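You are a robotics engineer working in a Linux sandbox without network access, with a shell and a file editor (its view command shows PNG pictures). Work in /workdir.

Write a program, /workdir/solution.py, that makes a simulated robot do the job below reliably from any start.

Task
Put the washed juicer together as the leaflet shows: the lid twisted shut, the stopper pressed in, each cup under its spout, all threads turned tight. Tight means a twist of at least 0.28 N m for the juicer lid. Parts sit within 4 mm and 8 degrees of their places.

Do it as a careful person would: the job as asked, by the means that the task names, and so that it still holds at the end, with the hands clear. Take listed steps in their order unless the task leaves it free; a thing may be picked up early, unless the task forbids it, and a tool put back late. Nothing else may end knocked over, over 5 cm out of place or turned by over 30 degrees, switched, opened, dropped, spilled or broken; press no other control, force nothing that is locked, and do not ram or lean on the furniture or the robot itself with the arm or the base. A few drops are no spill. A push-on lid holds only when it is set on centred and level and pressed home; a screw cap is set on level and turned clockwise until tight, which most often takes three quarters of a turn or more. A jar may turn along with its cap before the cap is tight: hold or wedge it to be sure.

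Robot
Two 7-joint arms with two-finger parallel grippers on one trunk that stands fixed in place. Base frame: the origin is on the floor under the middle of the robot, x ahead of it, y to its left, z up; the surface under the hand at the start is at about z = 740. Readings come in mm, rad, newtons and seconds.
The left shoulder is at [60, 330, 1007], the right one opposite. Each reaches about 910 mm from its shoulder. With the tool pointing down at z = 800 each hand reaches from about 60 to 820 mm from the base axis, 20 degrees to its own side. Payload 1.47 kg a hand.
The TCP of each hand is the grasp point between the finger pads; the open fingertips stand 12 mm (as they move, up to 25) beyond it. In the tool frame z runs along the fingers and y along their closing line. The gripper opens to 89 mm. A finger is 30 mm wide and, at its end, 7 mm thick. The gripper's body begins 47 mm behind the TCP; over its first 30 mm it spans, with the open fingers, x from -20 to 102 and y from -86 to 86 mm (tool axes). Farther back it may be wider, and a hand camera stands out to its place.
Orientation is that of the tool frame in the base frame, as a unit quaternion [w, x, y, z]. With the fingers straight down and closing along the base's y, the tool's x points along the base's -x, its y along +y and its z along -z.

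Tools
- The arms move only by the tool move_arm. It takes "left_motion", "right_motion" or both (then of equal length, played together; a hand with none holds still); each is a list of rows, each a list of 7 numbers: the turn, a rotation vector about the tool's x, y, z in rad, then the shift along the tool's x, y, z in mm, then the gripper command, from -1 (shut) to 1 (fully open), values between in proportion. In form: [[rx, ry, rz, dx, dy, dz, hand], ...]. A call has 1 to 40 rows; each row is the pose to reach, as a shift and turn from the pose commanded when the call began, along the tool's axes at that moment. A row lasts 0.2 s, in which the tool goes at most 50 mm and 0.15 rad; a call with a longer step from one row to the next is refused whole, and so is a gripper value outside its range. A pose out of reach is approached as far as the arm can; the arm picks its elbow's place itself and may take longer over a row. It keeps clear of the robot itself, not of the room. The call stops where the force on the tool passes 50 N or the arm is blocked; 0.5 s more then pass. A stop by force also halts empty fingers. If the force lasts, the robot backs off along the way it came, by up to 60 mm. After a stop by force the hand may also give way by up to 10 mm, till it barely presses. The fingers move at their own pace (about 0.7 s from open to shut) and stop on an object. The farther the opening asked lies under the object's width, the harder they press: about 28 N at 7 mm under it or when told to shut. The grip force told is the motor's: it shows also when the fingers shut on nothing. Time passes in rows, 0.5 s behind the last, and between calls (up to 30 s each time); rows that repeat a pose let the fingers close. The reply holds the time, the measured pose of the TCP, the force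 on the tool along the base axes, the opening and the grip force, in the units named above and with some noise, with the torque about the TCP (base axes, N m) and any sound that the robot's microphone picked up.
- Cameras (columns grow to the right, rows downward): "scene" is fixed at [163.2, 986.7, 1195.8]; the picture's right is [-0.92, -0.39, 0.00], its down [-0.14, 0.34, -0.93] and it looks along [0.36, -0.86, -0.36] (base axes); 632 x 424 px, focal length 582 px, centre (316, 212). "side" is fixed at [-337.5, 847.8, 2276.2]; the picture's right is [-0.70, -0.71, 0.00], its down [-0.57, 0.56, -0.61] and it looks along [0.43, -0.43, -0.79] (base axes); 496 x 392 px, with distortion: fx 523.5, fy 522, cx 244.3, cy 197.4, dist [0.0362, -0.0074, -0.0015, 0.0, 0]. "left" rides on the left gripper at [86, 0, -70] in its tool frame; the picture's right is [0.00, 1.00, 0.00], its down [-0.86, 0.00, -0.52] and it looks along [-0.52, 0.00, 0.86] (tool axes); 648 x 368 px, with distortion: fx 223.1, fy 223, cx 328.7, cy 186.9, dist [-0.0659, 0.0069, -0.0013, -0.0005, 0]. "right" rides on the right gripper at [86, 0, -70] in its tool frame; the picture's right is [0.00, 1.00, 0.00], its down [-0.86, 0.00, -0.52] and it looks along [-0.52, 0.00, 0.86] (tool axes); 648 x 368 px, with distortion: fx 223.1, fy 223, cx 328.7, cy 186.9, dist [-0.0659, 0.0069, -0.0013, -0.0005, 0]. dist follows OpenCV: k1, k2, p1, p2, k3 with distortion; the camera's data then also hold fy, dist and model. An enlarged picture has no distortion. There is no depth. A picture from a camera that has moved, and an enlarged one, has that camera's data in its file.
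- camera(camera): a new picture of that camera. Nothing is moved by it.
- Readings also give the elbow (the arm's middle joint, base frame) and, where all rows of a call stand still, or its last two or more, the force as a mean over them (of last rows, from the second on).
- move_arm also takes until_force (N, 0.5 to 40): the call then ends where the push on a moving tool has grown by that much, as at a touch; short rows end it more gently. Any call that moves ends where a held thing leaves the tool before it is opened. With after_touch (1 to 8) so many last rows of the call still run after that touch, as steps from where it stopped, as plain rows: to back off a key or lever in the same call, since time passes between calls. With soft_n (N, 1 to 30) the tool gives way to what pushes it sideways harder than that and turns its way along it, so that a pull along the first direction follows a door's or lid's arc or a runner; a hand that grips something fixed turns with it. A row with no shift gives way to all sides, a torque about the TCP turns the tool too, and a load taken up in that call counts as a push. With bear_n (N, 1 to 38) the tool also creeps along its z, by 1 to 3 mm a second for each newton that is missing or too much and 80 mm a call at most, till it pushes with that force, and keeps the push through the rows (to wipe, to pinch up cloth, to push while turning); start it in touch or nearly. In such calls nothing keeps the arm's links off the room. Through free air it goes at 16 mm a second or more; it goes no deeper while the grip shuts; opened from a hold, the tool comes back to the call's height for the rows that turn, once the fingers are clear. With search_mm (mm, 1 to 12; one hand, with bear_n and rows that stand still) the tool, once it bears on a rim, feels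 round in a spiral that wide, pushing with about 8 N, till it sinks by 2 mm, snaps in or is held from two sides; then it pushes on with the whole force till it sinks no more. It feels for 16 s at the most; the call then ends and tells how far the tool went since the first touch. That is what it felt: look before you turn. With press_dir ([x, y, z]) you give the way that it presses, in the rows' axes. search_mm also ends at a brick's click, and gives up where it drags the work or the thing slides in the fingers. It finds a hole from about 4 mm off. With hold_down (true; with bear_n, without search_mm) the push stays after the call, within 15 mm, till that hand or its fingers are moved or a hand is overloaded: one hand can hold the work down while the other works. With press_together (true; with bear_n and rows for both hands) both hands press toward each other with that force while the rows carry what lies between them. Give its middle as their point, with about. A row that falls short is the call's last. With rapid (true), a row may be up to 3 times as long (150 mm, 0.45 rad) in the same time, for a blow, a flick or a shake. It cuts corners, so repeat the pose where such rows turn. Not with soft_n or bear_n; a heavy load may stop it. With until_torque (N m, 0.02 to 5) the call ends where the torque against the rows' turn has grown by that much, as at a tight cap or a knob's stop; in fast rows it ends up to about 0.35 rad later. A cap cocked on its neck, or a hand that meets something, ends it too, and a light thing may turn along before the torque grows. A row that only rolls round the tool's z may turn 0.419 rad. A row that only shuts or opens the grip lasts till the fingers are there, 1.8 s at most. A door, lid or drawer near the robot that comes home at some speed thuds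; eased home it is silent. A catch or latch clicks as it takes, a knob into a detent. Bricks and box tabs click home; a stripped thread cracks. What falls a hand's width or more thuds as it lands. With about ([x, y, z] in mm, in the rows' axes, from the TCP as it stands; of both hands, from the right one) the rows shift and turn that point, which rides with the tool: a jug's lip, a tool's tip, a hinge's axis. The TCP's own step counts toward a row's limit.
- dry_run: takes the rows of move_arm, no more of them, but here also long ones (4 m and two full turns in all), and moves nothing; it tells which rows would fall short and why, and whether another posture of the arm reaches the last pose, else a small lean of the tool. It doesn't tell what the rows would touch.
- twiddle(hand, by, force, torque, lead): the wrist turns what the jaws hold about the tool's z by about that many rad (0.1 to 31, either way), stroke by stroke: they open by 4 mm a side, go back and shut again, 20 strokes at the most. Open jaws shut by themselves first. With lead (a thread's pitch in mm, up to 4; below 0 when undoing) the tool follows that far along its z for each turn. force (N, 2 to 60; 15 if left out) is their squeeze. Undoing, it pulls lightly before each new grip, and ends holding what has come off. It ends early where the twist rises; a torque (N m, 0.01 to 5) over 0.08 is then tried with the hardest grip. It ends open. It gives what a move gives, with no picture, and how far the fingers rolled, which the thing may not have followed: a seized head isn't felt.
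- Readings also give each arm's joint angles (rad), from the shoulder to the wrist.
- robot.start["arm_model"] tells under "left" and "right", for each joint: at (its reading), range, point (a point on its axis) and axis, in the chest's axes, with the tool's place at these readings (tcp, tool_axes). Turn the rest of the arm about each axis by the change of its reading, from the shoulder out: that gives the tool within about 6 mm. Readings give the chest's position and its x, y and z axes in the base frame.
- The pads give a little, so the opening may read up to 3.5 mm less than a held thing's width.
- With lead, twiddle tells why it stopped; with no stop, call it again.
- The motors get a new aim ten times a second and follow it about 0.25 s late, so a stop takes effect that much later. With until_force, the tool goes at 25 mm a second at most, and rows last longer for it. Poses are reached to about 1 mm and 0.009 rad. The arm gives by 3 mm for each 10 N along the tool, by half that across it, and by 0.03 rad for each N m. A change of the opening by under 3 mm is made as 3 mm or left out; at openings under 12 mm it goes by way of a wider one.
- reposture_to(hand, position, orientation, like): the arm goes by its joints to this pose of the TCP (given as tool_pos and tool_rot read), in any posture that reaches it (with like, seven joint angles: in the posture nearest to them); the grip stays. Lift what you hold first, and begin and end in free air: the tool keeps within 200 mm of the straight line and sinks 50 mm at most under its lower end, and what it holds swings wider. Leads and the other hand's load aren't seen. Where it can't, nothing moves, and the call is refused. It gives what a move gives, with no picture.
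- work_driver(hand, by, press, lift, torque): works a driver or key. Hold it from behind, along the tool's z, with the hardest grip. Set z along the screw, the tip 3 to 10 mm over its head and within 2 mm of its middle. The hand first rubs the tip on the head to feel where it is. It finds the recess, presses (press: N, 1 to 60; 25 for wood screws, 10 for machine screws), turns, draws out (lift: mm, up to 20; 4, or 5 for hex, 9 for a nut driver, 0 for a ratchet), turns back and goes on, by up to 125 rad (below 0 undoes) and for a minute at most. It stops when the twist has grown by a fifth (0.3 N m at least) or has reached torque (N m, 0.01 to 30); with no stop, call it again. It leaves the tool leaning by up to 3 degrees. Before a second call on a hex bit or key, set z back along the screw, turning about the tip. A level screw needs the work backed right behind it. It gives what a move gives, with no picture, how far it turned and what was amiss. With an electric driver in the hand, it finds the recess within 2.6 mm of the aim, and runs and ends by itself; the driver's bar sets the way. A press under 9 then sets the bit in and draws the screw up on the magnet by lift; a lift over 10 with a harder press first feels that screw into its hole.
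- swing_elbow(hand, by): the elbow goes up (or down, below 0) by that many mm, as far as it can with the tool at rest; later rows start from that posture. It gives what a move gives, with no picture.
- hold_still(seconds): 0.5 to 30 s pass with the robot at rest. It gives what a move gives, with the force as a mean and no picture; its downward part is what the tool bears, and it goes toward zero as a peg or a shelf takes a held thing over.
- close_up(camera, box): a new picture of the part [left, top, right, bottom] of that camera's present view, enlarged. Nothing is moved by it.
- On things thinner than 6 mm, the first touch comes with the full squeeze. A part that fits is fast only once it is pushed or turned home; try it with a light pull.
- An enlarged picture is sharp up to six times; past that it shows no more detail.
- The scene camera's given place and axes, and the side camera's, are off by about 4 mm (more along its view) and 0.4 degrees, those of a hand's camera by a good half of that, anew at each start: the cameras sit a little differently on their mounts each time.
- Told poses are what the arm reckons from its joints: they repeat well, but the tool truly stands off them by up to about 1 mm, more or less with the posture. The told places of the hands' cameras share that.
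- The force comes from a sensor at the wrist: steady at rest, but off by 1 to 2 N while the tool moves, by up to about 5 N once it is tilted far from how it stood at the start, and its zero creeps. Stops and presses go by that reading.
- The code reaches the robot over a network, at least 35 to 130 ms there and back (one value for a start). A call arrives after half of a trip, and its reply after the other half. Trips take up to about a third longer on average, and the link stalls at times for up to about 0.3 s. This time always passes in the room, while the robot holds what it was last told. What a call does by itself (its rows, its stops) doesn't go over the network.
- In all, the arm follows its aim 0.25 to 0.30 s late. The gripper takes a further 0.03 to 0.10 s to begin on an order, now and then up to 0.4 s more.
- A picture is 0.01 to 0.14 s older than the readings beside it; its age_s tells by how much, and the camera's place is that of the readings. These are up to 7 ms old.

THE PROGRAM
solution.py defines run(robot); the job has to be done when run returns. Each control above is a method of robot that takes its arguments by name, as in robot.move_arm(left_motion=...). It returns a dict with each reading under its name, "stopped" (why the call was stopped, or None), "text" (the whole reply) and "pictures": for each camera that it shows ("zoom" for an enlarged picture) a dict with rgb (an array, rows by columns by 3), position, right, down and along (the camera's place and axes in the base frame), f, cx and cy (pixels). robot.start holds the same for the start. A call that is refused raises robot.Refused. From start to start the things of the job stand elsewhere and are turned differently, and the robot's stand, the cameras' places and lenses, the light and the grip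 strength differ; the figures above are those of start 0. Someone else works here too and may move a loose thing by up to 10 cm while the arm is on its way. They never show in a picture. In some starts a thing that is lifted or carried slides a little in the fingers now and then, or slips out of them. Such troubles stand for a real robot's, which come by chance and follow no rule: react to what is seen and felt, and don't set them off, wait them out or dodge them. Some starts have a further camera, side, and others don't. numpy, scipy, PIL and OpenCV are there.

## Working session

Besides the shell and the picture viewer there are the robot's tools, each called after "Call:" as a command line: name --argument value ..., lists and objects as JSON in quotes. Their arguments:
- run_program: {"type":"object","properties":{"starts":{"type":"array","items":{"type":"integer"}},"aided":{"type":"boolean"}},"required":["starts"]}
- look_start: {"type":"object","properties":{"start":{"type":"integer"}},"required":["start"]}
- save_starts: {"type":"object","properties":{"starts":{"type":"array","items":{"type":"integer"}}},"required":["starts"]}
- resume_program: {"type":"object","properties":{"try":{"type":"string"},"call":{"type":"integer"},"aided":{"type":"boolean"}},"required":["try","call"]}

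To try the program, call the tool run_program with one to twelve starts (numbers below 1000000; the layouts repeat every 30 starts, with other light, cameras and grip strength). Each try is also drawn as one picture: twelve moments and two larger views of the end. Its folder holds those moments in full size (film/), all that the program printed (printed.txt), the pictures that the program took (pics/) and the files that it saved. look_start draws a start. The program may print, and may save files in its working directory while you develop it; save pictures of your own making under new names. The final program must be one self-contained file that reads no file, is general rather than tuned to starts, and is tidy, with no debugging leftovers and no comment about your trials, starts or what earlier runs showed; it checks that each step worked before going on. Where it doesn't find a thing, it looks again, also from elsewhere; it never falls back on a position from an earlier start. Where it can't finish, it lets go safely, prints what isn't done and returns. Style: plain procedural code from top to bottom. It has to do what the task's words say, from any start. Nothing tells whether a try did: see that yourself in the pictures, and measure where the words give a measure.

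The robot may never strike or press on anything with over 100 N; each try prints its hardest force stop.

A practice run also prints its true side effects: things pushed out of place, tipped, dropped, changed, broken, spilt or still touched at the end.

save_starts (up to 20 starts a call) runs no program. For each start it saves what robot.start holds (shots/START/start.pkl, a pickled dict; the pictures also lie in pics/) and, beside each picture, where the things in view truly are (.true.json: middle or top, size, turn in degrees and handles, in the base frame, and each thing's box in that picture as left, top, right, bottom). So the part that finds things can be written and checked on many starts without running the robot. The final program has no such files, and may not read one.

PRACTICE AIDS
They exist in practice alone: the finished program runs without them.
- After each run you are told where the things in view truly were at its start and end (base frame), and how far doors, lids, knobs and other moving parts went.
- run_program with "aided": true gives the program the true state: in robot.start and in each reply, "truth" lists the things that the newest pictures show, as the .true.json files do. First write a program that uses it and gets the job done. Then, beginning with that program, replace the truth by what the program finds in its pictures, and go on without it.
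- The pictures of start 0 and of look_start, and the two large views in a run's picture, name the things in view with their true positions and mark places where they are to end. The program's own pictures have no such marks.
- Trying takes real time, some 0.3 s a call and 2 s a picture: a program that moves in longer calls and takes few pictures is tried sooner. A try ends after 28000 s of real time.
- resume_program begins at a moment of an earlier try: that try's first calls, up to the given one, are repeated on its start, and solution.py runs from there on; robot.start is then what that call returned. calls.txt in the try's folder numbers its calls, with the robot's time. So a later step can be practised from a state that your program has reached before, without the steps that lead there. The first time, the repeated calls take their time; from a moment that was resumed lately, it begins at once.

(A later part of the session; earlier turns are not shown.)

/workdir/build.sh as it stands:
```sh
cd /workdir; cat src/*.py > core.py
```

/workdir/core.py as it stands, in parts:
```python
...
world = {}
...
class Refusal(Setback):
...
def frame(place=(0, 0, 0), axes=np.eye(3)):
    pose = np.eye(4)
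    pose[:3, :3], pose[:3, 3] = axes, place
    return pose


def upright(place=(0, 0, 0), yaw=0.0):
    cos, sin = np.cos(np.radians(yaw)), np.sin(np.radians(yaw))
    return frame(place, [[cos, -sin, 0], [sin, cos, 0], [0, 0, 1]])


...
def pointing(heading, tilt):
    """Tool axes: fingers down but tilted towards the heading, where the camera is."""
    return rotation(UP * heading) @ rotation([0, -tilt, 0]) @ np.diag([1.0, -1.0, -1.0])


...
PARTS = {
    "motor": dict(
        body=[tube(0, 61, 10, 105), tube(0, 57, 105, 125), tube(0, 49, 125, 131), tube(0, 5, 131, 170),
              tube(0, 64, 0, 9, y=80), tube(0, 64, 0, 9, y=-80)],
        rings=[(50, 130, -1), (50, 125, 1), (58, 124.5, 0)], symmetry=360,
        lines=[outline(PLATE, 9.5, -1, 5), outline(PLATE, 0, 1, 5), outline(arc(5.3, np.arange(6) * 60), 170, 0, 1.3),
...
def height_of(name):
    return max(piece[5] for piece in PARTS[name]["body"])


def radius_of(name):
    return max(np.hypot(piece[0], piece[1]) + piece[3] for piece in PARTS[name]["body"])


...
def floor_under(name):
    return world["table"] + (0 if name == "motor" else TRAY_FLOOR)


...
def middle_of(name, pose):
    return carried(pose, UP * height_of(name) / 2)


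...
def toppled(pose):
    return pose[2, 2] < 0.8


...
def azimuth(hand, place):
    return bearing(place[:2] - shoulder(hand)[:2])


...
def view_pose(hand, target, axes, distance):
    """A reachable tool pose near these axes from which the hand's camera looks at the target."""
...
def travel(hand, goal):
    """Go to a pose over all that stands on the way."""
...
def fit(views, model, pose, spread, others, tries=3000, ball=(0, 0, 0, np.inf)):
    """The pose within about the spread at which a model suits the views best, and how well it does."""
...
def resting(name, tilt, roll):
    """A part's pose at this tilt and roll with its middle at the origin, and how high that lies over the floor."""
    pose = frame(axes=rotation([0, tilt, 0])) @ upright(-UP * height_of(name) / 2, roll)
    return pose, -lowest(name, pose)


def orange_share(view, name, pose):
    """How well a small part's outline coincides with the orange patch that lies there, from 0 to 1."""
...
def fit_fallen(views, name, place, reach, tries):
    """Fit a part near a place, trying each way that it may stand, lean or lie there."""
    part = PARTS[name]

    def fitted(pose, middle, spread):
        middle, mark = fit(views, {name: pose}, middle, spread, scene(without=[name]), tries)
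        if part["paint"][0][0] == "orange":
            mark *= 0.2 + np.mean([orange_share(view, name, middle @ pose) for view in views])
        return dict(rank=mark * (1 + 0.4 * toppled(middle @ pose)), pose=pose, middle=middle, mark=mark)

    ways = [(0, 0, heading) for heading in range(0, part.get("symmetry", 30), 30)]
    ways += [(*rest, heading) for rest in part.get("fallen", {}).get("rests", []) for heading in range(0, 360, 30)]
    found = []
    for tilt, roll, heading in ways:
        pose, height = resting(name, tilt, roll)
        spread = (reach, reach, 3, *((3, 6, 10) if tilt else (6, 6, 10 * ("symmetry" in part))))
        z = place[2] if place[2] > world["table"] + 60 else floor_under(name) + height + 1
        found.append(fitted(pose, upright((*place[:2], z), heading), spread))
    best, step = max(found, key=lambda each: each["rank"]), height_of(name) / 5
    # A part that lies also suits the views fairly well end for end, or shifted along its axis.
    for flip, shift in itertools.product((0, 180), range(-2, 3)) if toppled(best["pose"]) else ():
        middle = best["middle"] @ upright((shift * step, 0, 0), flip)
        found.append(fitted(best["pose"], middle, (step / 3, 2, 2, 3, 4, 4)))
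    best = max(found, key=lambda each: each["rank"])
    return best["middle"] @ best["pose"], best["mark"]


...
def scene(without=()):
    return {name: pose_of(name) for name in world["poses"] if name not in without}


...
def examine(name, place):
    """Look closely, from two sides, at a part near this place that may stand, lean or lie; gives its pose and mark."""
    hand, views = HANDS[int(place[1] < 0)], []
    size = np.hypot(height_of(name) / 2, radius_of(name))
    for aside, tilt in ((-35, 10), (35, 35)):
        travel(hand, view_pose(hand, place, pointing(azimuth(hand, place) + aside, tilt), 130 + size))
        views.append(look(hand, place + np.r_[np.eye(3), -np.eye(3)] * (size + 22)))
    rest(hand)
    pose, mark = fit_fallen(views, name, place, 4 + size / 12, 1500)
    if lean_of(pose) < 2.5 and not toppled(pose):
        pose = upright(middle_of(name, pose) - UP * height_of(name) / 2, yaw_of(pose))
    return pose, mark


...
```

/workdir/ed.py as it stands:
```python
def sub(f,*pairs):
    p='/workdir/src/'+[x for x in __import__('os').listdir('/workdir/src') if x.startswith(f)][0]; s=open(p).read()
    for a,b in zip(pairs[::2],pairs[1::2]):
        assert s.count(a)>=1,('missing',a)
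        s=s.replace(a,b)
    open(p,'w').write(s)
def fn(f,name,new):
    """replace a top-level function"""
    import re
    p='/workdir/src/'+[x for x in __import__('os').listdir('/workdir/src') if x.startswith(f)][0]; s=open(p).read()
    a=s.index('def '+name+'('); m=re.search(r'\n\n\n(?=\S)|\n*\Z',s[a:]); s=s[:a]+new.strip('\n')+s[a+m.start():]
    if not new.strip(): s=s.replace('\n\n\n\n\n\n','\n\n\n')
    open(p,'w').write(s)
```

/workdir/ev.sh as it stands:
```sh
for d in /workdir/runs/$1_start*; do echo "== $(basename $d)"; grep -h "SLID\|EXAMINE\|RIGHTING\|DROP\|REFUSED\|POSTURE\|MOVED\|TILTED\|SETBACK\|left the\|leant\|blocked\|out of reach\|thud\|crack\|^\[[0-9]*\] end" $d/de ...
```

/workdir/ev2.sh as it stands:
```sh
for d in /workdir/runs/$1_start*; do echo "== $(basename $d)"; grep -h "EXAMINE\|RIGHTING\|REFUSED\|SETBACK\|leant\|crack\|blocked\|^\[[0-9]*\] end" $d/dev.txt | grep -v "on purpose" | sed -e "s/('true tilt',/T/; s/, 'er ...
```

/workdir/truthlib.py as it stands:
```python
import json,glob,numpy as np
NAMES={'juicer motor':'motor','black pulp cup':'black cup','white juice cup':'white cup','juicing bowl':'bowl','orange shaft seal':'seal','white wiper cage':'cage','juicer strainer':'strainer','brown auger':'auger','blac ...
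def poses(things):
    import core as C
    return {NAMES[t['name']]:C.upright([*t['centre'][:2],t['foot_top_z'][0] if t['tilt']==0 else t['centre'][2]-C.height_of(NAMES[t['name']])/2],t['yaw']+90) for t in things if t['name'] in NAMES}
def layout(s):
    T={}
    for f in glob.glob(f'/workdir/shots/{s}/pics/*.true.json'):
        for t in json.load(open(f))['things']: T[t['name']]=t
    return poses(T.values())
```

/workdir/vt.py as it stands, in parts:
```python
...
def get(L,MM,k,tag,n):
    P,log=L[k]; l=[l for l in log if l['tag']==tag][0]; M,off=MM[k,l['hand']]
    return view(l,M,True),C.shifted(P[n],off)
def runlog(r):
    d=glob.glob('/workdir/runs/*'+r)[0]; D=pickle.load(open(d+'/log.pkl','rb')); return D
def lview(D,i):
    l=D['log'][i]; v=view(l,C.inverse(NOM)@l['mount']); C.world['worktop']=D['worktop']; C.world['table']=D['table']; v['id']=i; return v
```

View /workdir/m.png

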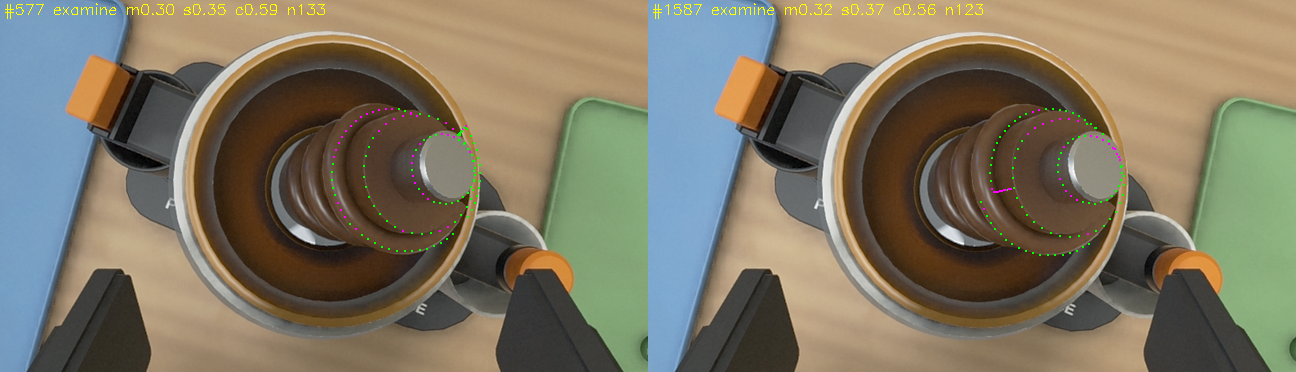

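```bash
cd /workdir && cp core.py core_v7a.py && cat > e22.py <<'EOF'
from ed import *
sub('e', '''    found = []
    for tilt, roll, heading in ways:
        pose, height = resting(name, tilt, roll)
        spread = (reach, reach, 3, *((3, 6, 10) if tilt else (6, 6, 10 * ("symmetry" in part))))
        z = place[2] if place[2] > world["table"] + 60 else floor_under(name) + height + 1
        found.append(fitted(pose, upright((*place[:2], z), heading), spread))
    best, step = max(found, key=lambda each: each["rank"]), height_of(name) / 5
    # A part that lies also suits the views fairly well end for end, or shifted along its axis.
    for flip, shift in itertools.product((0, 180), range(-2, 3)) if toppled(best["pose"]) else ():
        middle = best["middle"] @ upright((shift * step, 0, 0), flip)
        found.append(fitted(best["pose"], middle, (step / 3, 2, 2, 3, 4, 4)))
''', '''    on_stack, found = place[2] > world["table"] + 60, []
    if on_stack:
        ways += itertools.product((14, 28), range(0, part.get("symmetry", 90), 90), range(0, 360, 45))
    for tilt, roll, heading in ways:
        pose, height = resting(name, tilt, roll)
        spread = (reach, reach, 3, *((3, 6, 10) if tilt else (6, 6, 10 * ("symmetry" in part))))
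        middle = upright((*place[:2], place[2] if on_stack else floor_under(name) + height + 1), heading)
        if on_stack:
            middle = middle @ frame(np.array([1, 0, 1]) * min(tilt, 45) * height_of(name) / 220)
        found.append(fitted(pose, middle, spread))
    best, step = max(found, key=lambda each: each["rank"]), height_of(name) / 5
    # A part that lies also suits the views fairly well end for end, or shifted along its axis.
    for flip, shift in itertools.product((0, 180), range(-2, 3)) if toppled(best["pose"]) else ():
        middle = best["middle"] @ upright((shift * step, 0, 0), flip)
        found.append(fitted(best["pose"], middle, (step / 3, 2, 2, 3, 4, 4)))
    for turn in part.get("alike", ()) if on_stack and not toppled(best["pose"]) else ():
        found.append(fitted(best["pose"] @ upright(yaw=turn), best["middle"], (2, 2, 3, 4, 4, 10)))
''')
EOF
python e22.py && sh build.sh && grep -n "def runlog" -A14 vt.py && cat > t23.py <<'EOF'
from vt import *
import truthlib,sys,os
for f in sorted(glob.glob('/workdir/runs/0[345]*_start*/dev.txt')):
    d=f.split('/')[-2]
    if not any('EXAMINE' in l and float(l.split('at [')[1].split(']')[0].split()[2])>801 for l in open(f)): continue
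    try: D=runlog(d)
    except Exception as e: print(d,'no log'); continue
    for i,F in enumerate(D['fits']):
        if F['who']!='examine' or F['place'][2]<801: continue
        n=list(F['model'])[0]; V=[lview(D,j) for j in F['ids']]
        C.world['poses']=dict(F['others']); C.world['fitted']={}
        size=np.hypot(C.height_of(n)/2,C.radius_of(n)); t=time.time()
        P,m=C.fit_fallen(V,n,F['place'],4+size/12,1500)
        T=[t for t in D['log'][F['ids'][-1]]['raw'] or [] if truthlib.NAMES.get(t['name'])==n]
        print(d,i,n,'old %.2f new %.2f tilt %.0f'%(F['mark'],m,np.degrees(np.arccos(P[2,2]))),(T[0]['tilt'],C.middle_of(n,P)-T[0]['centre']) if T else '','%.0fs'%(time.time()-t),flush=True)
EOF
timeout 550 python t23.py
```

```text
45:def runlog(r):
46-    d=glob.glob('/workdir/runs/*'+r)[0]; D=pickle.load(open(d+'/log.pkl','rb')); return D
47-def lview(D,i):
48-    l=D['log'][i]; v=view(l,C.inverse(NOM)@l['mount']); C.world['worktop']=D['worktop']; C.world['table']=D['table']; v['id']=i; return v
050_start1 400 white cup old 0.13 new 0.17 tilt 15 (90, array([ 21.11, 103.23,  24.47])) 11s
050_start10 400 white cup old 0.15 new 0.16 tilt 48 (91, array([115.85,   4.4 ,  55.73])) 12s
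050_start14 393 strainer old 0.40 new 0.59 tilt 11 (13, array([ 0.  ,  0.93, -0.35])) 11s
050_start14 454 lid old 0.06 new 0.08 tilt 3 (13, array([ 8693.71, -5793.93, 60751.66])) 5s
050_start14 456 lid old 0.06 new 0.14 tilt 39 (13, array([ 8738.02, -5488.  , 60766.53])) 5s
050_start14 464 lid old 0.04 new 0.06 tilt 38 (13, array([ 8724.78, -5676.13, 60763.03])) 5s
050_start14 466 lid old -0.01 new 0.06 tilt 24 (13, array([ 8727.47, -5548.34, 60755.69])) 5s
050_start14 474 lid old 0.04 new 0.05 tilt 18 (13, array([ 8948.68, -5647.88, 60759.87])) 5s
050_start14 476 lid old 0.04 new 0.07 tilt 3 (13, array([ 8700.31, -5822.02, 60754.76])) 5s
050_start22 561 bowl old 0.50 new 0.58 tilt 1 (0, array([ 0.51,  0.13, -0.54])) 25s
050_start6 577 auger old 0.30 new 0.49 tilt 27 (27, array([-0.51,  0.51,  1.18])) 24s
050_start6 1082 auger old 0.29 new 0.49 tilt 27 (27, array([-0.33,  0.48,  1.28])) 24s
050_start6 1587 auger old 0.32 new 0.49 tilt 26 (27, array([-0.04,  0.01,  1.27])) 24s
```

```bash
cd /workdir && cat > e23.py <<'EOF'
from ed import *
fn('e', 'fit_fallen', '''def is_raised(place):
    """Whether a part with its middle at this place rests on the juicer rather than on the worktop."""
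    return place[2] > world["table"] + 60


def fit_fallen(views, name, place, reach, tries):
    """Fit a part near a place, trying each way that it may stand, lean or lie there."""
    part = PARTS[name]

    def fitted(pose, middle, spread):
        middle, mark = fit(views, {name: pose}, middle, spread, scene(without=[name]), tries)
        if part["paint"][0][0] == "orange":
            mark *= 0.2 + np.mean([orange_share(view, name, middle @ pose) for view in views])
        return dict(rank=mark * (1 + 0.4 * toppled(middle @ pose)), pose=pose, middle=middle, mark=mark)

    ways = [(0, 0, heading) for heading in range(0, part.get("symmetry", 30), 30)]
    ways += [(*rest, heading) for rest in part.get("fallen", {}).get("rests", []) for heading in range(0, 360, 30)]
    if is_raised(place):
        ways += itertools.product((14, 28), range(0, part.get("symmetry", 90), 90), range(0, 360, 45))
    found = []
    for tilt, roll, heading in ways:
        pose, height = resting(name, tilt, roll)
        spread = (reach, reach, 3, *((3, 6, 10) if tilt else (6, 6, 10 * ("symmetry" in part))))
        if is_raised(place):
            propped = min(tilt, 45) * height_of(name) / 220
            middle = upright(place, heading) @ frame((propped, 0, propped))
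        else:
            middle = upright((*place[:2], floor_under(name) + height + 1), heading)
        found.append(fitted(pose, middle, spread))
    best, step = max(found, key=lambda each: each["rank"]), height_of(name) / 5
    if toppled(best["pose"]):
        # A part that lies also suits the views fairly well end for end, or shifted along its axis.
        for flip, shift in itertools.product((0, 180), range(-2, 3)):
            middle = best["middle"] @ upright((shift * step, 0, 0), flip)
            found.append(fitted(best["pose"], middle, (step / 3, 2, 2, 3, 4, 4)))
    elif is_raised(place):
        for turn in part.get("alike", ()):
            found.append(fitted(best["pose"] @ upright(yaw=turn), best["middle"], (2, 2, 3, 4, 4, 10)))
    best = max(found, key=lambda each: each["rank"])
    return best["middle"] @ best["pose"], best["mark"]
''')
sub('f', '''    for aside, tilt in ((-35, 10), (35, 35)):
        travel(hand, view_pose(hand, place, pointing(azimuth(hand, place) + aside, tilt), 130 + size))
''', '''    distance = 130 + size * (2 if is_raised(place) else 1)
    for aside, tilt in ((-35, 10), (35, 35)):
        travel(hand, view_pose(hand, place, pointing(azimuth(hand, place) + aside, tilt), distance))
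''')
EOF
python e23.py && sh build.sh && python -c "import core" && awk 'length>120' core.py; for s in 1 12 17 22 27 14; do echo "== $s"; grep -h "DROP\|SETBACK\|EXAMINE\|RIGHTING\|SLID" runs/050_start$s/dev.txt | sed -e "s/('true tilt',/T/; s/, 'err', array(/ /" | grep -v "on purpose" | awk '/RIGHTING/{k=$3 $4 $6; if(k==last) next; last=k} !/RIGHTING/{last=""} {print}' | cut -c1-140 | head -12; done
```

```text
== 1
[142] DROP white cup from [ 623.7 -106.2  887.3] seat [644.6 -85.3 750.2]
[179] #400 EXAMINE white cup at [644.6 -85.3 803.2] mark 0.13 tilt 39 T 90 [15.7, 96.1, 20.9]))
[193] #448 EXAMINE white cup at [ 637.7 -190.7  777.6] mark 0.70 tilt 90 T 90 [ 0.9, -2.2,  1. ]))
[206] #456 EXAMINE seal at [ 600.3 -208.2  753.5] mark 0.00 tilt 0 T 0 [-5.7, -3.2,  1.7]))
[220] #458 EXAMINE seal at [704.3 224.4 748.5] mark 0.02 tilt 0 T 0 [ 94.3, 430.5,   0.4]))
[233] #460 EXAMINE seal at [ 599.7 -184.   750.9] mark 0.01 tilt 0 T 0 [-5.8, 18.8, -0.3]))
[264] #468 EXAMINE seal at [ 600.5 -207.2  752.8] mark 0.00 tilt 0 T 0 [-5.5, -2.2,  1.7]))
[278] #470 EXAMINE seal at [622.5 269.1 749. ] mark 0.00 tilt 0 T 0 [ 16.7, 470.3,   1.3]))
[294] #472 EXAMINE seal at [704.3 230.5 748.5] mark 0.01 tilt 0 T 0 [ 96.5, 432.7,   3. ]))
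[321] #480 EXAMINE seal at [ 602.8 -207.   748.9] mark 0.00 tilt 0 T 0 [-3.2, -2. ,  1.7]))
[335] #482 EXAMINE seal at [616.4 242.4 748.6] mark 0.00 tilt 0 T 0 [ 12.4, 451.9,   2.1]))
[349] #484 EXAMINE seal at [704.4 221.2 748.5] mark 0.02 tilt 0 T 0 [ 94.4, 430.4,   0.4]))
== 12
[118] SETBACK white cup the white cup is not where it was
[147] #380 EXAMINE white cup at [ 373.6 -425.   796.8] mark 0.13 tilt 79 T 0 [-18.8,   4.3, -14.4]))
[156] #418 EXAMINE white cup at [ 411.6 -391.6  794. ] mark 0.66 tilt 0 T 0 [ 0.1, -0.3, -0.1]))
[212] DROP bowl from [ 456.  -116.1  931.2] seat [544.2 -29.2 864.6]
[246] #567 EXAMINE bowl at [434.5 -87.2 776.3] mark 0.55 tilt 6 T 6 [-0.6,  0. , -1.3]))
[297] DROP seal from [ 515.7 -255.1  950.2] seat [545.3 -29.9 876.6]
[329] #629 EXAMINE seal at [ 515.2 -254.5  748.1] mark 0.74 tilt 0 T 0 [-0.1, -0.2, -0.1]))
== 17
[316] DROP gate from [ 551.  -264.3  956.2] seat [632.5 156.8 888.5]
[351] #910 EXAMINE gate at [ 551.7 -269.6  757.4] mark 0.51 tilt 70 T 73 [ 0.5,  0.4, -1. ]))
[351] RIGHTING gate right width 26 from -89/10 to -15/60 at [500. -40. 740.] upright
[533] DROP strainer from [ 672.7 -187.1  971.1] seat [657.4  61.8 876.5]
[567] #1227 EXAMINE strainer at [ 666.6 -218.3  780.1] mark 0.68 tilt 0 T 0 [-0. ,  0.1, -2.6]))
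[819] SLID pusher tool frame [-1.8 -0.7  2.3  0. ] base [-0.8  0.2 -2.9] z 1028.0 feel_way<insert<fit_part
== 22
[89] DROP black cup from [463.7 321.3 881.5] seat [483.6 265.2 750.1]
[120] #379 EXAMINE black cup at [461.5 303.3 793.5] mark 0.56 tilt 35 T 35 [0.4, 0.3, 0.3]))
[140] SLID black cup tool frame [ -2.8   0.4   3.  -33. ] base [-0.8  0.5 -4. ] z 933.0 reposture<g<follow_by_joints
[234] DROP bowl from [492.1 160.6 947.3] seat [492.1 161.6 865.1]
[265] #561 EXAMINE bowl at [492.1 161.6 901.1] mark 0.50 tilt 0 T 0 [-0.2,  0.6, -0.6]))
[282] SLID bowl tool frame [-0.1 -0.2  3.2  0. ] base [ 0.   0.2 -3.2] z 962.0 follow<g<travel
== 27
[180] DROP bowl from [700.1 326.  945.7] seat [654.3   5.1 864.9]
[215] #177 EXAMINE bowl at [698.2 337.3 776.8] mark 0.51 tilt 0 T 0 [0.1, 0.6, 0.3]))
[273] DROP seal from [ 604.6 -205.2  950.8] seat [656.    5.5 876.9]
[307] #239 EXAMINE seal at [ 603.8 -203.3  748.1] mark 0.77 tilt 0 T 0 [-0.1,  0.3,  0.6]))
[316] SETBACK seal the seal is not where it was
[351] #281 EXAMINE seal at [ 569.8 -240.7  748.4] mark 0.72 tilt 0 T 0 [0.1, 0.1, 0.2]))
[351] RIGHTING seal right width 32 from -15/0 to 60/0 at [500. -70. 740.] upright
== 14
[411] DROP strainer from [554.3  67.2 969.4] seat [554.   65.9 876.9]
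[444] #393 EXAMINE strainer at [554.   65.9 917.9] mark 0.40 tilt 9 T 13 [-1.8,  2.5, -4.1]))
[545] DROP lid from [452.1  82.8 992. ] seat [554.1  66.2 920.9]
[577] #454 EXAMINE lid at [247.7 -14.3 801.3] mark 0.06 tilt 8 T 13 [ 8707.8, -5805.4, 60746.2]))
[587] #456 EXAMINE lid at [286.7 325.9 802. ] mark 0.06 tilt 4 T 13 [ 8744.3, -5463.2, 60748.4]))
[616] #464 EXAMINE lid at [272.1 121.9 801.4] mark 0.04 tilt 7 T 13 [ 8722.1, -5673.2, 60748.2]))
[627] #466 EXAMINE lid at [246.  256.7 801.6] mark -0.01 tilt 8 T 13 [ 8705.5, -5547.1, 60749.5]))
[653] #474 EXAMINE lid at [462.5 175.9 801.3] mark 0.04 tilt 4 T 13 [ 8915.9, -5643.3, 60750.2]))
[665] #476 EXAMINE lid at [271.7 -30.2 801.7] mark 0.04 tilt 3 T 13 [ 8730.3, -5814.2, 60750.8]))
```

```bash
cd /workdir && sed -i "s/^    left={n:int.*/    left={'auger':int(rng.integers(3,10)), str(rng.choice(['cage','strainer','lid','hopper','pusher','seal','hopper','pusher'])):int(rng.integers(3,10))}/" inject3.py && grep -n "left={" inject3.py && python -c "import inject3"
```

```text
7:    left={'auger':int(rng.integers(3,10)), str(rng.choice(['cage','strainer','lid','hopper','pusher','seal','hopper','pusher'])):int(rng.integers(3,10))}
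```

Call:
run_program --starts '[6,0,4,7,9,11,15,18,20,24]' --aided true

```text
start 6: the program ran to its end; ended at 1013 s after 746 calls; force stops 0; side effects: none; picture: runs/051_start6/film.png
truly, at the start (base frame, mm): juicer motor middle [646.0, 104.0, 825.0], turned -99.0 degrees; black pulp cup middle [475.0, 329.0, 794.0], turned -90.0 degrees; white juice cup middle [486.0, -300.0, 794.0], turned -90.0 degrees; juicing bowl middle [687.0, 421.0, 777.0], turned -90.0 degrees; orange shaft seal middle [606.0, -105.0, 748.0], turned -90.0 degrees; white wiper cage middle [708.0, -132.0, 776.0], turned -90.0 degrees; juicer strainer middle [711.0, -280.0, 782.0], turned -90.0 degrees; brown auger middle [573.0, 351.0, 784.0], turned -90.0 degrees; black hopper middle [505.0, -130.0, 765.0], turned -90.0 degrees; red pusher middle [590.0, -300.0, 790.0], turned -90.0 degrees; orange pulp gate middle [563.0, -227.0, 762.0], turned -90.0 degrees; juicer lid middle [505.0, 484.0, 798.0], turned -90.0 degrees; orange juice stopper middle [596.0, -170.0, 757.0], turned -90.0 degrees; green tray middle [608.0, -205.0, 748.0], turned -90.0 degrees
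truly, at the end (base frame, mm): juicer motor middle [647.0, 104.0, 825.0], turned -99.0 degrees; black pulp cup middle [663.0, 207.0, 800.0], turned -159.0 degrees; white juice cup middle [630.0, 1.0, 800.0], turned -38.0 degrees; juicing bowl middle [647.0, 104.0, 898.0], turned -99.0 degrees; orange shaft seal middle [647.0, 104.0, 881.0], turned -11.0 degrees; white wiper cage middle [647.0, 105.0, 909.0], turned -98.0 degrees; juicer strainer middle [647.0, 105.0, 915.0], turned -23.0 degrees; brown auger middle [647.0, 104.0, 927.0], turned -97.0 degrees; black hopper middle [647.0, 104.0, 1034.0], turned -45.0 degrees; red pusher middle [646.0, 105.0, 1024.0], turned -14.0 degrees; orange pulp gate middle [662.0, 202.0, 907.0], turned -99.0 degrees; juicer lid middle [647.0, 104.0, 975.0], turned 63.0 degrees; orange juice stopper middle [632.0, 7.0, 905.0], turned -69.0 degrees; tea towel middle [200.0, -575.0, 999.0], its own corners [[416.0, -569.0, 847.0], [-3.0, -563.0, 833.0], [-12.0, -582.0, 852.0], [395.0, -591.0, 835.0]], 6% lying open
seal: the seal was dropped on purpose
The juicer is put together.

start 0: the program ran to its end; ended at 1564 s after 977 calls; force stops 0; side effects: none; picture: runs/051_start0/film.png
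truly, at the start (base frame, mm): juicer motor middle [506.0, 110.0, 825.0], turned -96.0 degrees; black pulp cup middle [330.0, 325.0, 794.0], turned -90.0 degrees; white juice cup middle [336.0, -300.0, 794.0], turned -90.0 degrees; juicing bowl middle [542.0, 417.0, 777.0], turned -90.0 degrees; orange shaft seal middle [456.0, -105.0, 748.0], turned -90.0 degrees; white wiper cage middle [558.0, -132.0, 776.0], turned -90.0 degrees; juicer strainer middle [561.0, -280.0, 782.0], turned -90.0 degrees; brown auger middle [428.0, 347.0, 784.0], turned -90.0 degrees; black hopper middle [355.0, -130.0, 765.0], turned -90.0 degrees; red pusher middle [440.0, -300.0, 790.0], turned -90.0 degrees; orange pulp gate middle [413.0, -227.0, 762.0], turned -90.0 degrees; juicer lid middle [360.0, 480.0, 798.0], turned -90.0 degrees; orange juice stopper middle [446.0, -170.0, 757.0], turned -90.0 degrees; blue tray middle [450.0, 417.0, 746.0], turned -90.0 degrees; green tray middle [458.0, -205.0, 748.0], turned -90.0 degrees
truly, at the end (base frame, mm): juicer motor middle [506.0, 110.0, 825.0], turned -96.0 degrees; black pulp cup middle [517.0, 213.0, 800.0], turned 99.0 degrees; white juice cup middle [495.0, 6.0, 800.0], turned -126.0 degrees; juicing bowl middle [506.0, 109.0, 898.0], turned -98.0 degrees; orange shaft seal middle [506.0, 109.0, 881.0], turned -59.0 degrees; white wiper cage middle [507.0, 109.0, 909.0], turned -98.0 degrees; juicer strainer middle [508.0, 108.0, 915.0], turned -66.0 degrees; brown auger middle [507.0, 109.0, 927.0], turned -96.0 degrees; black hopper middle [402.0, -19.0, 771.0], turned 6.0 degrees; red pusher middle [440.0, -300.0, 790.0], turned -90.0 degrees; orange pulp gate middle [520.0, 207.0, 907.0], turned -98.0 degrees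; juicer lid middle [506.0, 109.0, 975.0], turned 48.0 degrees; orange juice stopper middle [493.0, 12.0, 905.0], turned -84.0 degrees; tea towel middle [50.0, -575.0, 999.0], its own corners [[266.0, -569.0, 847.0], [-153.0, -563.0, 833.0], [-162.0, -582.0, 852.0], [245.0, -591.0, 835.0]], 6% lying open; blue tray middle [450.0, 418.0, 746.0], turned -90.0 degrees
auger: the auger was dropped on purpose
hopper: the hopper was dropped on purpose
hopper: not found
Not done: hopper, pusher

start 4: the program ran to its end; ended at 1518 s after 978 calls; force stops 0; side effects: none; picture: runs/051_start4/film.png
truly, at the start (base frame, mm): juicer motor middle [592.0, 61.0, 825.0], turned -87.0 degrees; black pulp cup middle [421.0, 281.0, 794.0], turned -90.0 degrees; white juice cup middle [436.0, -350.0, 794.0], turned -90.0 degrees; juicing bowl middle [633.0, 373.0, 777.0], turned -90.0 degrees; orange shaft seal middle [556.0, -155.0, 748.0], turned -90.0 degrees; white wiper cage middle [658.0, -182.0, 776.0], turned -90.0 degrees; juicer strainer middle [661.0, -330.0, 782.0], turned -90.0 degrees; brown auger middle [519.0, 303.0, 784.0], turned -90.0 degrees; black hopper middle [455.0, -180.0, 765.0], turned -90.0 degrees; red pusher middle [540.0, -350.0, 790.0], turned -90.0 degrees; orange pulp gate middle [513.0, -277.0, 762.0], turned -90.0 degrees; juicer lid middle [451.0, 436.0, 798.0], turned -90.0 degrees; orange juice stopper middle [546.0, -220.0, 757.0], turned -90.0 degrees; green tray middle [558.0, -255.0, 748.0], turned -90.0 degrees; blue tray middle [541.0, 373.0, 746.0], turned -90.0 degrees
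truly, at the end (base frame, mm): juicer motor middle [592.0, 61.0, 825.0], turned -87.0 degrees; black pulp cup middle [588.0, 165.0, 800.0], turned -133.0 degrees; white juice cup middle [597.0, -43.0, 800.0], turned -28.0 degrees; juicing bowl middle [592.0, 60.0, 898.0], turned -89.0 degrees; orange shaft seal middle [592.0, 60.0, 881.0], turned -63.0 degrees; white wiper cage middle [592.0, 61.0, 909.0], turned -88.0 degrees; juicer strainer middle [591.0, 63.0, 915.0], turned 74.0 degrees; brown auger middle [592.0, 60.0, 927.0], turned -87.0 degrees; black hopper middle [591.0, 60.0, 1034.0], turned -102.0 degrees; red pusher middle [591.0, 61.0, 1024.0], turned -88.0 degrees; orange pulp gate middle [590.0, 159.0, 907.0], turned -89.0 degrees; juicer lid middle [592.0, 60.0, 975.0], turned 88.0 degrees; orange juice stopper middle [594.0, -38.0, 905.0], turned -74.0 degrees; tea towel middle [150.0, -625.0, 999.0], its own corners [[366.0, -619.0, 847.0], [-53.0, -613.0, 833.0], [-62.0, -632.0, 852.0], [345.0, -641.0, 835.0]], 6% lying open
strainer: the strainer was dropped on purpose
strainer: the strainer is not where it was
auger: the auger slipped out of the fingers
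auger: the auger was dropped on purpose
lid: the lid slipped out of the fingers
The juicer is put together.

start 7: the program ran to its end; ended at 1433 s after 919 calls; force stops 0; side effects: none; picture: runs/051_start7/film.png
truly, at the start (base frame, mm): juicer motor middle [646.0, 14.0, 825.0], turned -85.0 degrees; black pulp cup middle [492.0, 231.0, 794.0], turned -91.0 degrees; white juice cup middle [486.0, -400.0, 794.0], turned -90.0 degrees; juicing bowl middle [705.0, 320.0, 777.0], turned -91.0 degrees; orange shaft seal middle [606.0, -205.0, 748.0], turned -90.0 degrees; white wiper cage middle [708.0, -232.0, 776.0], turned -90.0 degrees; juicer strainer middle [711.0, -380.0, 782.0], turned -90.0 degrees; brown auger middle [590.0, 252.0, 784.0], turned -91.0 degrees; black hopper middle [505.0, -230.0, 765.0], turned -90.0 degrees; red pusher middle [590.0, -400.0, 790.0], turned -90.0 degrees; orange pulp gate middle [563.0, -327.0, 762.0], turned -90.0 degrees; juicer lid middle [524.0, 386.0, 798.0], turned -91.0 degrees; orange juice stopper middle [596.0, -270.0, 757.0], turned -90.0 degrees; blue tray middle [613.0, 322.0, 746.0], turned -91.0 degrees; green tray middle [608.0, -305.0, 748.0], turned -90.0 degrees
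truly, at the end (base frame, mm): juicer motor middle [646.0, 14.0, 825.0], turned -85.0 degrees; black pulp cup middle [637.0, 117.0, 800.0], turned -145.0 degrees; white juice cup middle [655.0, -91.0, 800.0], turned -10.0 degrees; juicing bowl middle [646.0, 13.0, 898.0], turned -87.0 degrees; orange shaft seal middle [645.0, 13.0, 881.0], turned -57.0 degrees; white wiper cage middle [645.0, 13.0, 909.0], turned -91.0 degrees; juicer strainer middle [645.0, 13.0, 915.0], turned 5.0 degrees; brown auger middle [646.0, 14.0, 927.0], turned -86.0 degrees; black hopper middle [646.0, 14.0, 1034.0], turned -41.0 degrees; red pusher middle [646.0, 14.0, 1024.0], turned 5.0 degrees; orange pulp gate middle [641.0, 112.0, 907.0], turned -87.0 degrees; juicer lid middle [646.0, 13.0, 975.0], turned 103.0 degrees; orange juice stopper middle [651.0, -85.0, 905.0], turned -69.0 degrees; tea towel middle [200.0, -675.0, 999.0], its own corners [[416.0, -669.0, 847.0], [-3.0, -663.0, 833.0], [-12.0, -682.0, 852.0], [395.0, -691.0, 835.0]], 6% lying open
black cup: the black cup is not where it was
strainer: the strainer was dropped on purpose
auger: the auger was dropped on purpose
The juicer is put together.

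start 9: the program ran to its end; ended at 1200 s after 802 calls; force stops 0; side effects: none; picture: runs/051_start9/film.png
truly, at the start (base frame, mm): juicer motor middle [546.0, 21.0, 825.0], turned -92.0 degrees; black pulp cup middle [388.0, 233.0, 794.0], turned -90.0 degrees; white juice cup middle [386.0, -400.0, 794.0], turned -90.0 degrees; juicing bowl middle [600.0, 325.0, 777.0], turned -90.0 degrees; orange shaft seal middle [506.0, -205.0, 748.0], turned -90.0 degrees; white wiper cage middle [608.0, -232.0, 776.0], turned -90.0 degrees; juicer strainer middle [611.0, -380.0, 782.0], turned -90.0 degrees; brown auger middle [486.0, 255.0, 784.0], turned -90.0 degrees; black hopper middle [405.0, -230.0, 765.0], turned -90.0 degrees; red pusher middle [490.0, -400.0, 790.0], turned -90.0 degrees; orange pulp gate middle [463.0, -327.0, 762.0], turned -90.0 degrees; juicer lid middle [418.0, 388.0, 798.0], turned -90.0 degrees; orange juice stopper middle [496.0, -270.0, 757.0], turned -90.0 degrees; green tray middle [508.0, -305.0, 748.0], turned -90.0 degrees; blue tray middle [508.0, 325.0, 746.0], turned -90.0 degrees; juicer leaflet middle [804.0, 290.0, 873.0], turned -94.0 degrees
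truly, at the end (base frame, mm): juicer motor middle [546.0, 22.0, 825.0], turned -92.0 degrees; black pulp cup middle [549.0, 126.0, 800.0], turned -137.0 degrees; white juice cup middle [542.0, -81.0, 800.0], turned -17.0 degrees; juicing bowl middle [547.0, 21.0, 898.0], turned -94.0 degrees; orange shaft seal middle [546.0, 21.0, 881.0], turned -49.0 degrees; white wiper cage middle [546.0, 22.0, 909.0], turned -94.0 degrees; juicer strainer middle [546.0, 22.0, 915.0], turned -49.0 degrees; brown auger middle [545.0, 22.0, 927.0], turned -92.0 degrees; black hopper middle [797.0, 20.0, 773.0], turned 9.0 degrees; red pusher middle [490.0, -400.0, 790.0], turned -90.0 degrees; orange pulp gate middle [553.0, 120.0, 907.0], turned -94.0 degrees; juicer lid middle [547.0, 21.0, 975.0], turned 53.0 degrees; orange juice stopper middle [540.0, -77.0, 905.0], turned -78.0 degrees; tea towel middle [100.0, -675.0, 999.0], its own corners [[316.0, -669.0, 847.0], [-103.0, -663.0, 833.0], [-112.0, -682.0, 852.0], [295.0, -691.0, 835.0]], 6% lying open
auger: the auger was dropped on purpose
hopper: the hopper was dropped on purpose
hopper: not found
Not done: hopper, pusher

start 11: the program ran to its end; ended at 1047 s after 652 calls; force stops 0; side effects: none; picture: runs/051_start11/film.png
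truly, at the start (base frame, mm): juicer motor middle [644.0, 101.0, 825.0], turned -92.0 degrees; black pulp cup middle [488.0, 333.0, 794.0], turned -90.0 degrees; white juice cup middle [486.0, -300.0, 794.0], turned -90.0 degrees; juicing bowl middle [700.0, 425.0, 777.0], turned -90.0 degrees; orange shaft seal middle [606.0, -105.0, 748.0], turned -90.0 degrees; white wiper cage middle [708.0, -132.0, 776.0], turned -90.0 degrees; juicer strainer middle [711.0, -280.0, 782.0], turned -90.0 degrees; brown auger middle [586.0, 355.0, 784.0], turned -90.0 degrees; black hopper middle [505.0, -130.0, 765.0], turned -90.0 degrees; red pusher middle [590.0, -300.0, 790.0], turned -90.0 degrees; orange pulp gate middle [563.0, -227.0, 762.0], turned -90.0 degrees; juicer lid middle [518.0, 488.0, 798.0], turned -90.0 degrees; orange juice stopper middle [596.0, -170.0, 757.0], turned -90.0 degrees; blue tray middle [608.0, 425.0, 746.0], turned -90.0 degrees; green tray middle [608.0, -205.0, 748.0], turned -90.0 degrees; tea towel middle [200.0, -575.0, 999.0], its own corners [[415.0, -569.0, 847.0], [-3.0, -563.0, 833.0], [-12.0, -582.0, 852.0], [395.0, -591.0, 835.0]], 6% lying open
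truly, at the end (base frame, mm): juicer motor middle [644.0, 101.0, 825.0], turned -92.0 degrees; black pulp cup middle [649.0, 206.0, 800.0], turned -152.0 degrees; white juice cup middle [639.0, -3.0, 800.0], turned -32.0 degrees; juicing bowl middle [644.0, 101.0, 898.0], turned -92.0 degrees; orange shaft seal middle [644.0, 101.0, 881.0], turned -125.0 degrees; white wiper cage middle [645.0, 101.0, 909.0], turned -93.0 degrees; juicer strainer middle [647.0, 101.0, 915.0], turned -94.0 degrees; brown auger middle [652.0, 99.0, 932.0], turned -171.0 degrees; black hopper middle [505.0, -130.0, 765.0], turned -90.0 degrees; red pusher middle [590.0, -300.0, 790.0], turned -90.0 degrees; orange pulp gate middle [647.0, 200.0, 907.0], turned -92.0 degrees; juicer lid middle [518.0, 488.0, 798.0], turned -90.0 degrees; orange juice stopper middle [641.0, 3.0, 905.0], turned -76.0 degrees; tea towel middle [200.0, -575.0, 999.0], its own corners [[415.0, -569.0, 847.0], [-3.0, -563.0, 833.0], [-12.0, -582.0, 852.0], [395.0, -591.0, 835.0]], 6% lying open
auger: the auger was dropped on purpose
auger: not found
Not done: auger, lid, hopper, pusher

start 15: the program ran to its end; ended at 451 s after 342 calls; force stops 0; side effects: none; picture: runs/051_start15/film.png
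truly, at the start (base frame, mm): juicer motor middle [605.0, 63.0, 825.0], turned -88.0 degrees; black pulp cup middle [440.0, 282.0, 794.0], turned -89.0 degrees; white juice cup middle [436.0, -350.0, 794.0], turned -90.0 degrees; juicing bowl middle [651.0, 376.0, 777.0], turned -89.0 degrees; orange shaft seal middle [556.0, -155.0, 748.0], turned -90.0 degrees; white wiper cage middle [658.0, -182.0, 776.0], turned -90.0 degrees; juicer strainer middle [661.0, -330.0, 782.0], turned -90.0 degrees; brown auger middle [538.0, 305.0, 784.0], turned -89.0 degrees; black hopper middle [455.0, -180.0, 765.0], turned -90.0 degrees; red pusher middle [540.0, -350.0, 790.0], turned -90.0 degrees; orange pulp gate middle [513.0, -277.0, 762.0], turned -90.0 degrees; juicer lid middle [468.0, 437.0, 798.0], turned -89.0 degrees; orange juice stopper middle [546.0, -220.0, 757.0], turned -90.0 degrees; green tray middle [558.0, -255.0, 748.0], turned -90.0 degrees
truly, at the end (base frame, mm): juicer motor middle [605.0, 63.0, 825.0], turned -88.0 degrees; black pulp cup middle [601.0, 167.0, 800.0], turned -148.0 degrees; white juice cup middle [608.0, -42.0, 800.0], turned -29.0 degrees; juicing bowl middle [605.0, 63.0, 898.0], turned -89.0 degrees; orange shaft seal middle [604.0, 64.0, 908.0], turned -58.0 degrees; white wiper cage middle [658.0, -182.0, 776.0], turned -90.0 degrees; juicer strainer middle [661.0, -330.0, 782.0], turned -90.0 degrees; brown auger middle [538.0, 305.0, 784.0], turned -89.0 degrees; black hopper middle [455.0, -180.0, 765.0], turned -90.0 degrees; red pusher middle [540.0, -350.0, 790.0], turned -90.0 degrees; orange pulp gate middle [513.0, -277.0, 762.0], turned -90.0 degrees; juicer lid middle [468.0, 437.0, 798.0], turned -89.0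 degrees; orange juice stopper middle [546.0, -220.0, 757.0], turned -90.0 degrees; tea towel middle [150.0, -625.0, 999.0], its own corners [[365.0, -619.0, 847.0], [-53.0, -613.0, 833.0], [-62.0, -632.0, 852.0], [345.0, -641.0, 835.0]], 6% lying open
seal: the seal was dropped on purpose
seal: not found
Not done: seal, stopper, gate, cage, strainer, auger, lid, hopper, pusher

start 18: the program ran to its end; ended at 1687 s after 897 calls; force stops 0; side effects: juicer cage on the floor; picture: runs/051_start18/film.png
truly, at the start (base frame, mm): juicer motor middle [642.0, 69.0, 825.0], turned -85.0 degrees; black pulp cup middle [488.0, 283.0, 794.0], turned -90.0 degrees; white juice cup middle [486.0, -350.0, 794.0], turned -90.0 degrees; juicing bowl middle [700.0, 375.0, 777.0], turned -90.0 degrees; orange shaft seal middle [606.0, -155.0, 748.0], turned -90.0 degrees; white wiper cage middle [708.0, -182.0, 776.0], turned -90.0 degrees; juicer strainer middle [711.0, -330.0, 782.0], turned -90.0 degrees; brown auger middle [586.0, 305.0, 784.0], turned -90.0 degrees; black hopper middle [505.0, -180.0, 765.0], turned -90.0 degrees; red pusher middle [590.0, -350.0, 790.0], turned -90.0 degrees; orange pulp gate middle [563.0, -277.0, 762.0], turned -90.0 degrees; juicer lid middle [518.0, 438.0, 798.0], turned -90.0 degrees; orange juice stopper middle [596.0, -220.0, 757.0], turned -90.0 degrees; blue tray middle [608.0, 375.0, 746.0], turned -90.0 degrees
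truly, at the end (base frame, mm): juicer motor middle [642.0, 69.0, 825.0], turned -85.0 degrees; black pulp cup middle [632.0, 174.0, 800.0], turned -145.0 degrees; white juice cup middle [652.0, -35.0, 800.0], turned -25.0 degrees; juicing bowl middle [642.0, 68.0, 898.0], turned -86.0 degrees; orange shaft seal middle [641.0, 69.0, 881.0], turned -34.0 degrees; white wiper cage middle [668.0, 552.0, 54.0], turned 161.0 degrees; juicer strainer middle [711.0, -330.0, 782.0], turned -90.0 degrees; brown auger middle [586.0, 305.0, 784.0], turned -90.0 degrees; black hopper middle [505.0, -180.0, 765.0], turned -90.0 degrees; red pusher middle [590.0, -350.0, 790.0], turned -90.0 degrees; orange pulp gate middle [634.0, 167.0, 907.0], turned -86.0 degrees; juicer lid middle [518.0, 438.0, 798.0], turned -90.0 degrees; orange juice stopper middle [649.0, -29.0, 905.0], turned -85.0 degrees; tea towel middle [200.0, -625.0, 999.0], its own corners [[416.0, -619.0, 847.0], [-3.0, -613.0, 833.0], [-12.0, -632.0, 852.0], [395.0, -641.0, 835.0]], 6% lying open
cage: the cage was dropped on purpose
cage: the cage is not where it was
cage: the cage is not where it was
cage: the cage is not where it was
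cage: there is no room to grip it
cage: not found
Not done: cage, strainer, auger, lid, hopper, pusher

start 20: the program ran to its end; ended at 1527 s after 941 calls; force stops 0; side effects: none; picture: runs/051_start20/film.png
truly, at the start (base frame, mm): juicer motor middle [599.0, 127.0, 825.0], turned -90.0 degrees; black pulp cup middle [438.0, 333.0, 794.0], turned -90.0 degrees; white juice cup middle [433.0, -297.0, 794.0], turned -95.0 degrees; juicing bowl middle [650.0, 425.0, 777.0], turned -90.0 degrees; orange shaft seal middle [570.0, -114.0, 748.0], turned -95.0 degrees; white wiper cage middle [669.0, -150.0, 776.0], turned -95.0 degrees; juicer strainer middle [659.0, -298.0, 782.0], turned -95.0 degrees; brown auger middle [536.0, 355.0, 784.0], turned -90.0 degrees; black hopper middle [467.0, -129.0, 765.0], turned -95.0 degrees; red pusher middle [536.0, -307.0, 790.0], turned -95.0 degrees; orange pulp gate middle [516.0, -231.0, 762.0], turned -95.0 degrees; juicer lid middle [468.0, 488.0, 798.0], turned -90.0 degrees; orange juice stopper middle [554.0, -178.0, 757.0], turned -95.0 degrees; green tray middle [563.0, -214.0, 748.0], turned -95.0 degrees; blue tray middle [558.0, 425.0, 746.0], turned -90.0 degrees
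truly, at the end (base frame, mm): juicer motor middle [600.0, 127.0, 825.0], turned -90.0 degrees; black pulp cup middle [601.0, 231.0, 800.0], turned -151.0 degrees; white juice cup middle [601.0, 22.0, 800.0], turned -32.0 degrees; juicing bowl middle [600.0, 127.0, 898.0], turned -90.0 degrees; orange shaft seal middle [600.0, 127.0, 881.0], turned -74.0 degrees; white wiper cage middle [600.0, 128.0, 909.0], turned -90.0 degrees; juicer strainer middle [600.0, 129.0, 915.0], turned -19.0 degrees; brown auger middle [600.0, 127.0, 927.0], turned -90.0 degrees; black hopper middle [600.0, 128.0, 1034.0], turned -50.0 degrees; red pusher middle [600.0, 129.0, 1024.0], turned -6.0 degrees; orange pulp gate middle [600.0, 226.0, 907.0], turned -90.0 degrees; juicer lid middle [600.0, 127.0, 975.0], turned 72.0 degrees; orange juice stopper middle [599.0, 29.0, 905.0], turned -76.0 degrees; tea towel middle [150.0, -575.0, 999.0], its own corners [[366.0, -569.0, 847.0], [-53.0, -563.0, 833.0], [-62.0, -582.0, 852.0], [345.0, -591.0, 835.0]], 6% lying open
gate: the gate slipped out of the fingers
lid: the lid was dropped on purpose
The juicer is put together.

start 24: the program ran to its end; ended at 1211 s after 835 calls; force stops 0; side effects: none; picture: runs/051_start24/film.png
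truly, at the start (base frame, mm): juicer motor middle [550.0, -33.0, 825.0], turned -92.0 degrees; black pulp cup middle [388.0, 183.0, 794.0], turned -90.0 degrees; white juice cup middle [386.0, -450.0, 794.0], turned -90.0 degrees; juicing bowl middle [600.0, 275.0, 777.0], turned -90.0 degrees; orange shaft seal middle [506.0, -255.0, 748.0], turned -90.0 degrees; white wiper cage middle [608.0, -282.0, 776.0], turned -90.0 degrees; juicer strainer middle [611.0, -430.0, 782.0], turned -90.0 degrees; brown auger middle [486.0, 205.0, 784.0], turned -90.0 degrees; black hopper middle [405.0, -280.0, 765.0], turned -90.0 degrees; red pusher middle [490.0, -450.0, 790.0], turned -90.0 degrees; orange pulp gate middle [463.0, -377.0, 762.0], turned -90.0 degrees; juicer lid middle [418.0, 338.0, 798.0], turned -90.0 degrees; orange juice stopper middle [496.0, -320.0, 757.0], turned -90.0 degrees; blue tray middle [508.0, 275.0, 746.0], turned -90.0 degrees; green tray middle [508.0, -355.0, 748.0], turned -90.0 degrees
truly, at the end (base frame, mm): juicer motor middle [550.0, -33.0, 825.0], turned -92.0 degrees; black pulp cup middle [553.0, 71.0, 800.0], turned -121.0 degrees; white juice cup middle [547.0, -137.0, 800.0], turned -16.0 degrees; juicing bowl middle [551.0, -34.0, 898.0], turned -93.0 degrees; orange shaft seal middle [551.0, -34.0, 881.0], turned -67.0 degrees; white wiper cage middle [552.0, -35.0, 909.0], turned -93.0 degrees; juicer strainer middle [552.0, -36.0, 915.0], turned -47.0 degrees; brown auger middle [550.0, -34.0, 927.0], turned -92.0 degrees; black hopper middle [552.0, -34.0, 1034.0], turned -63.0 degrees; red pusher middle [552.0, -33.0, 1024.0], turned -31.0 degrees; orange pulp gate middle [556.0, 65.0, 907.0], turned -94.0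 degrees; juicer lid middle [551.0, -34.0, 975.0], turned 52.0 degrees; orange juice stopper middle [545.0, -132.0, 905.0], turned -63.0 degrees; tea towel middle [100.0, -725.0, 999.0], its own corners [[316.0, -719.0, 847.0], [-103.0, -713.0, 833.0], [-112.0, -732.0, 852.0], [295.0, -741.0, 835.0]], 6% lying open
strainer: the strainer was dropped on purpose
auger: the auger was dropped on purpose
The juicer is put together.
```

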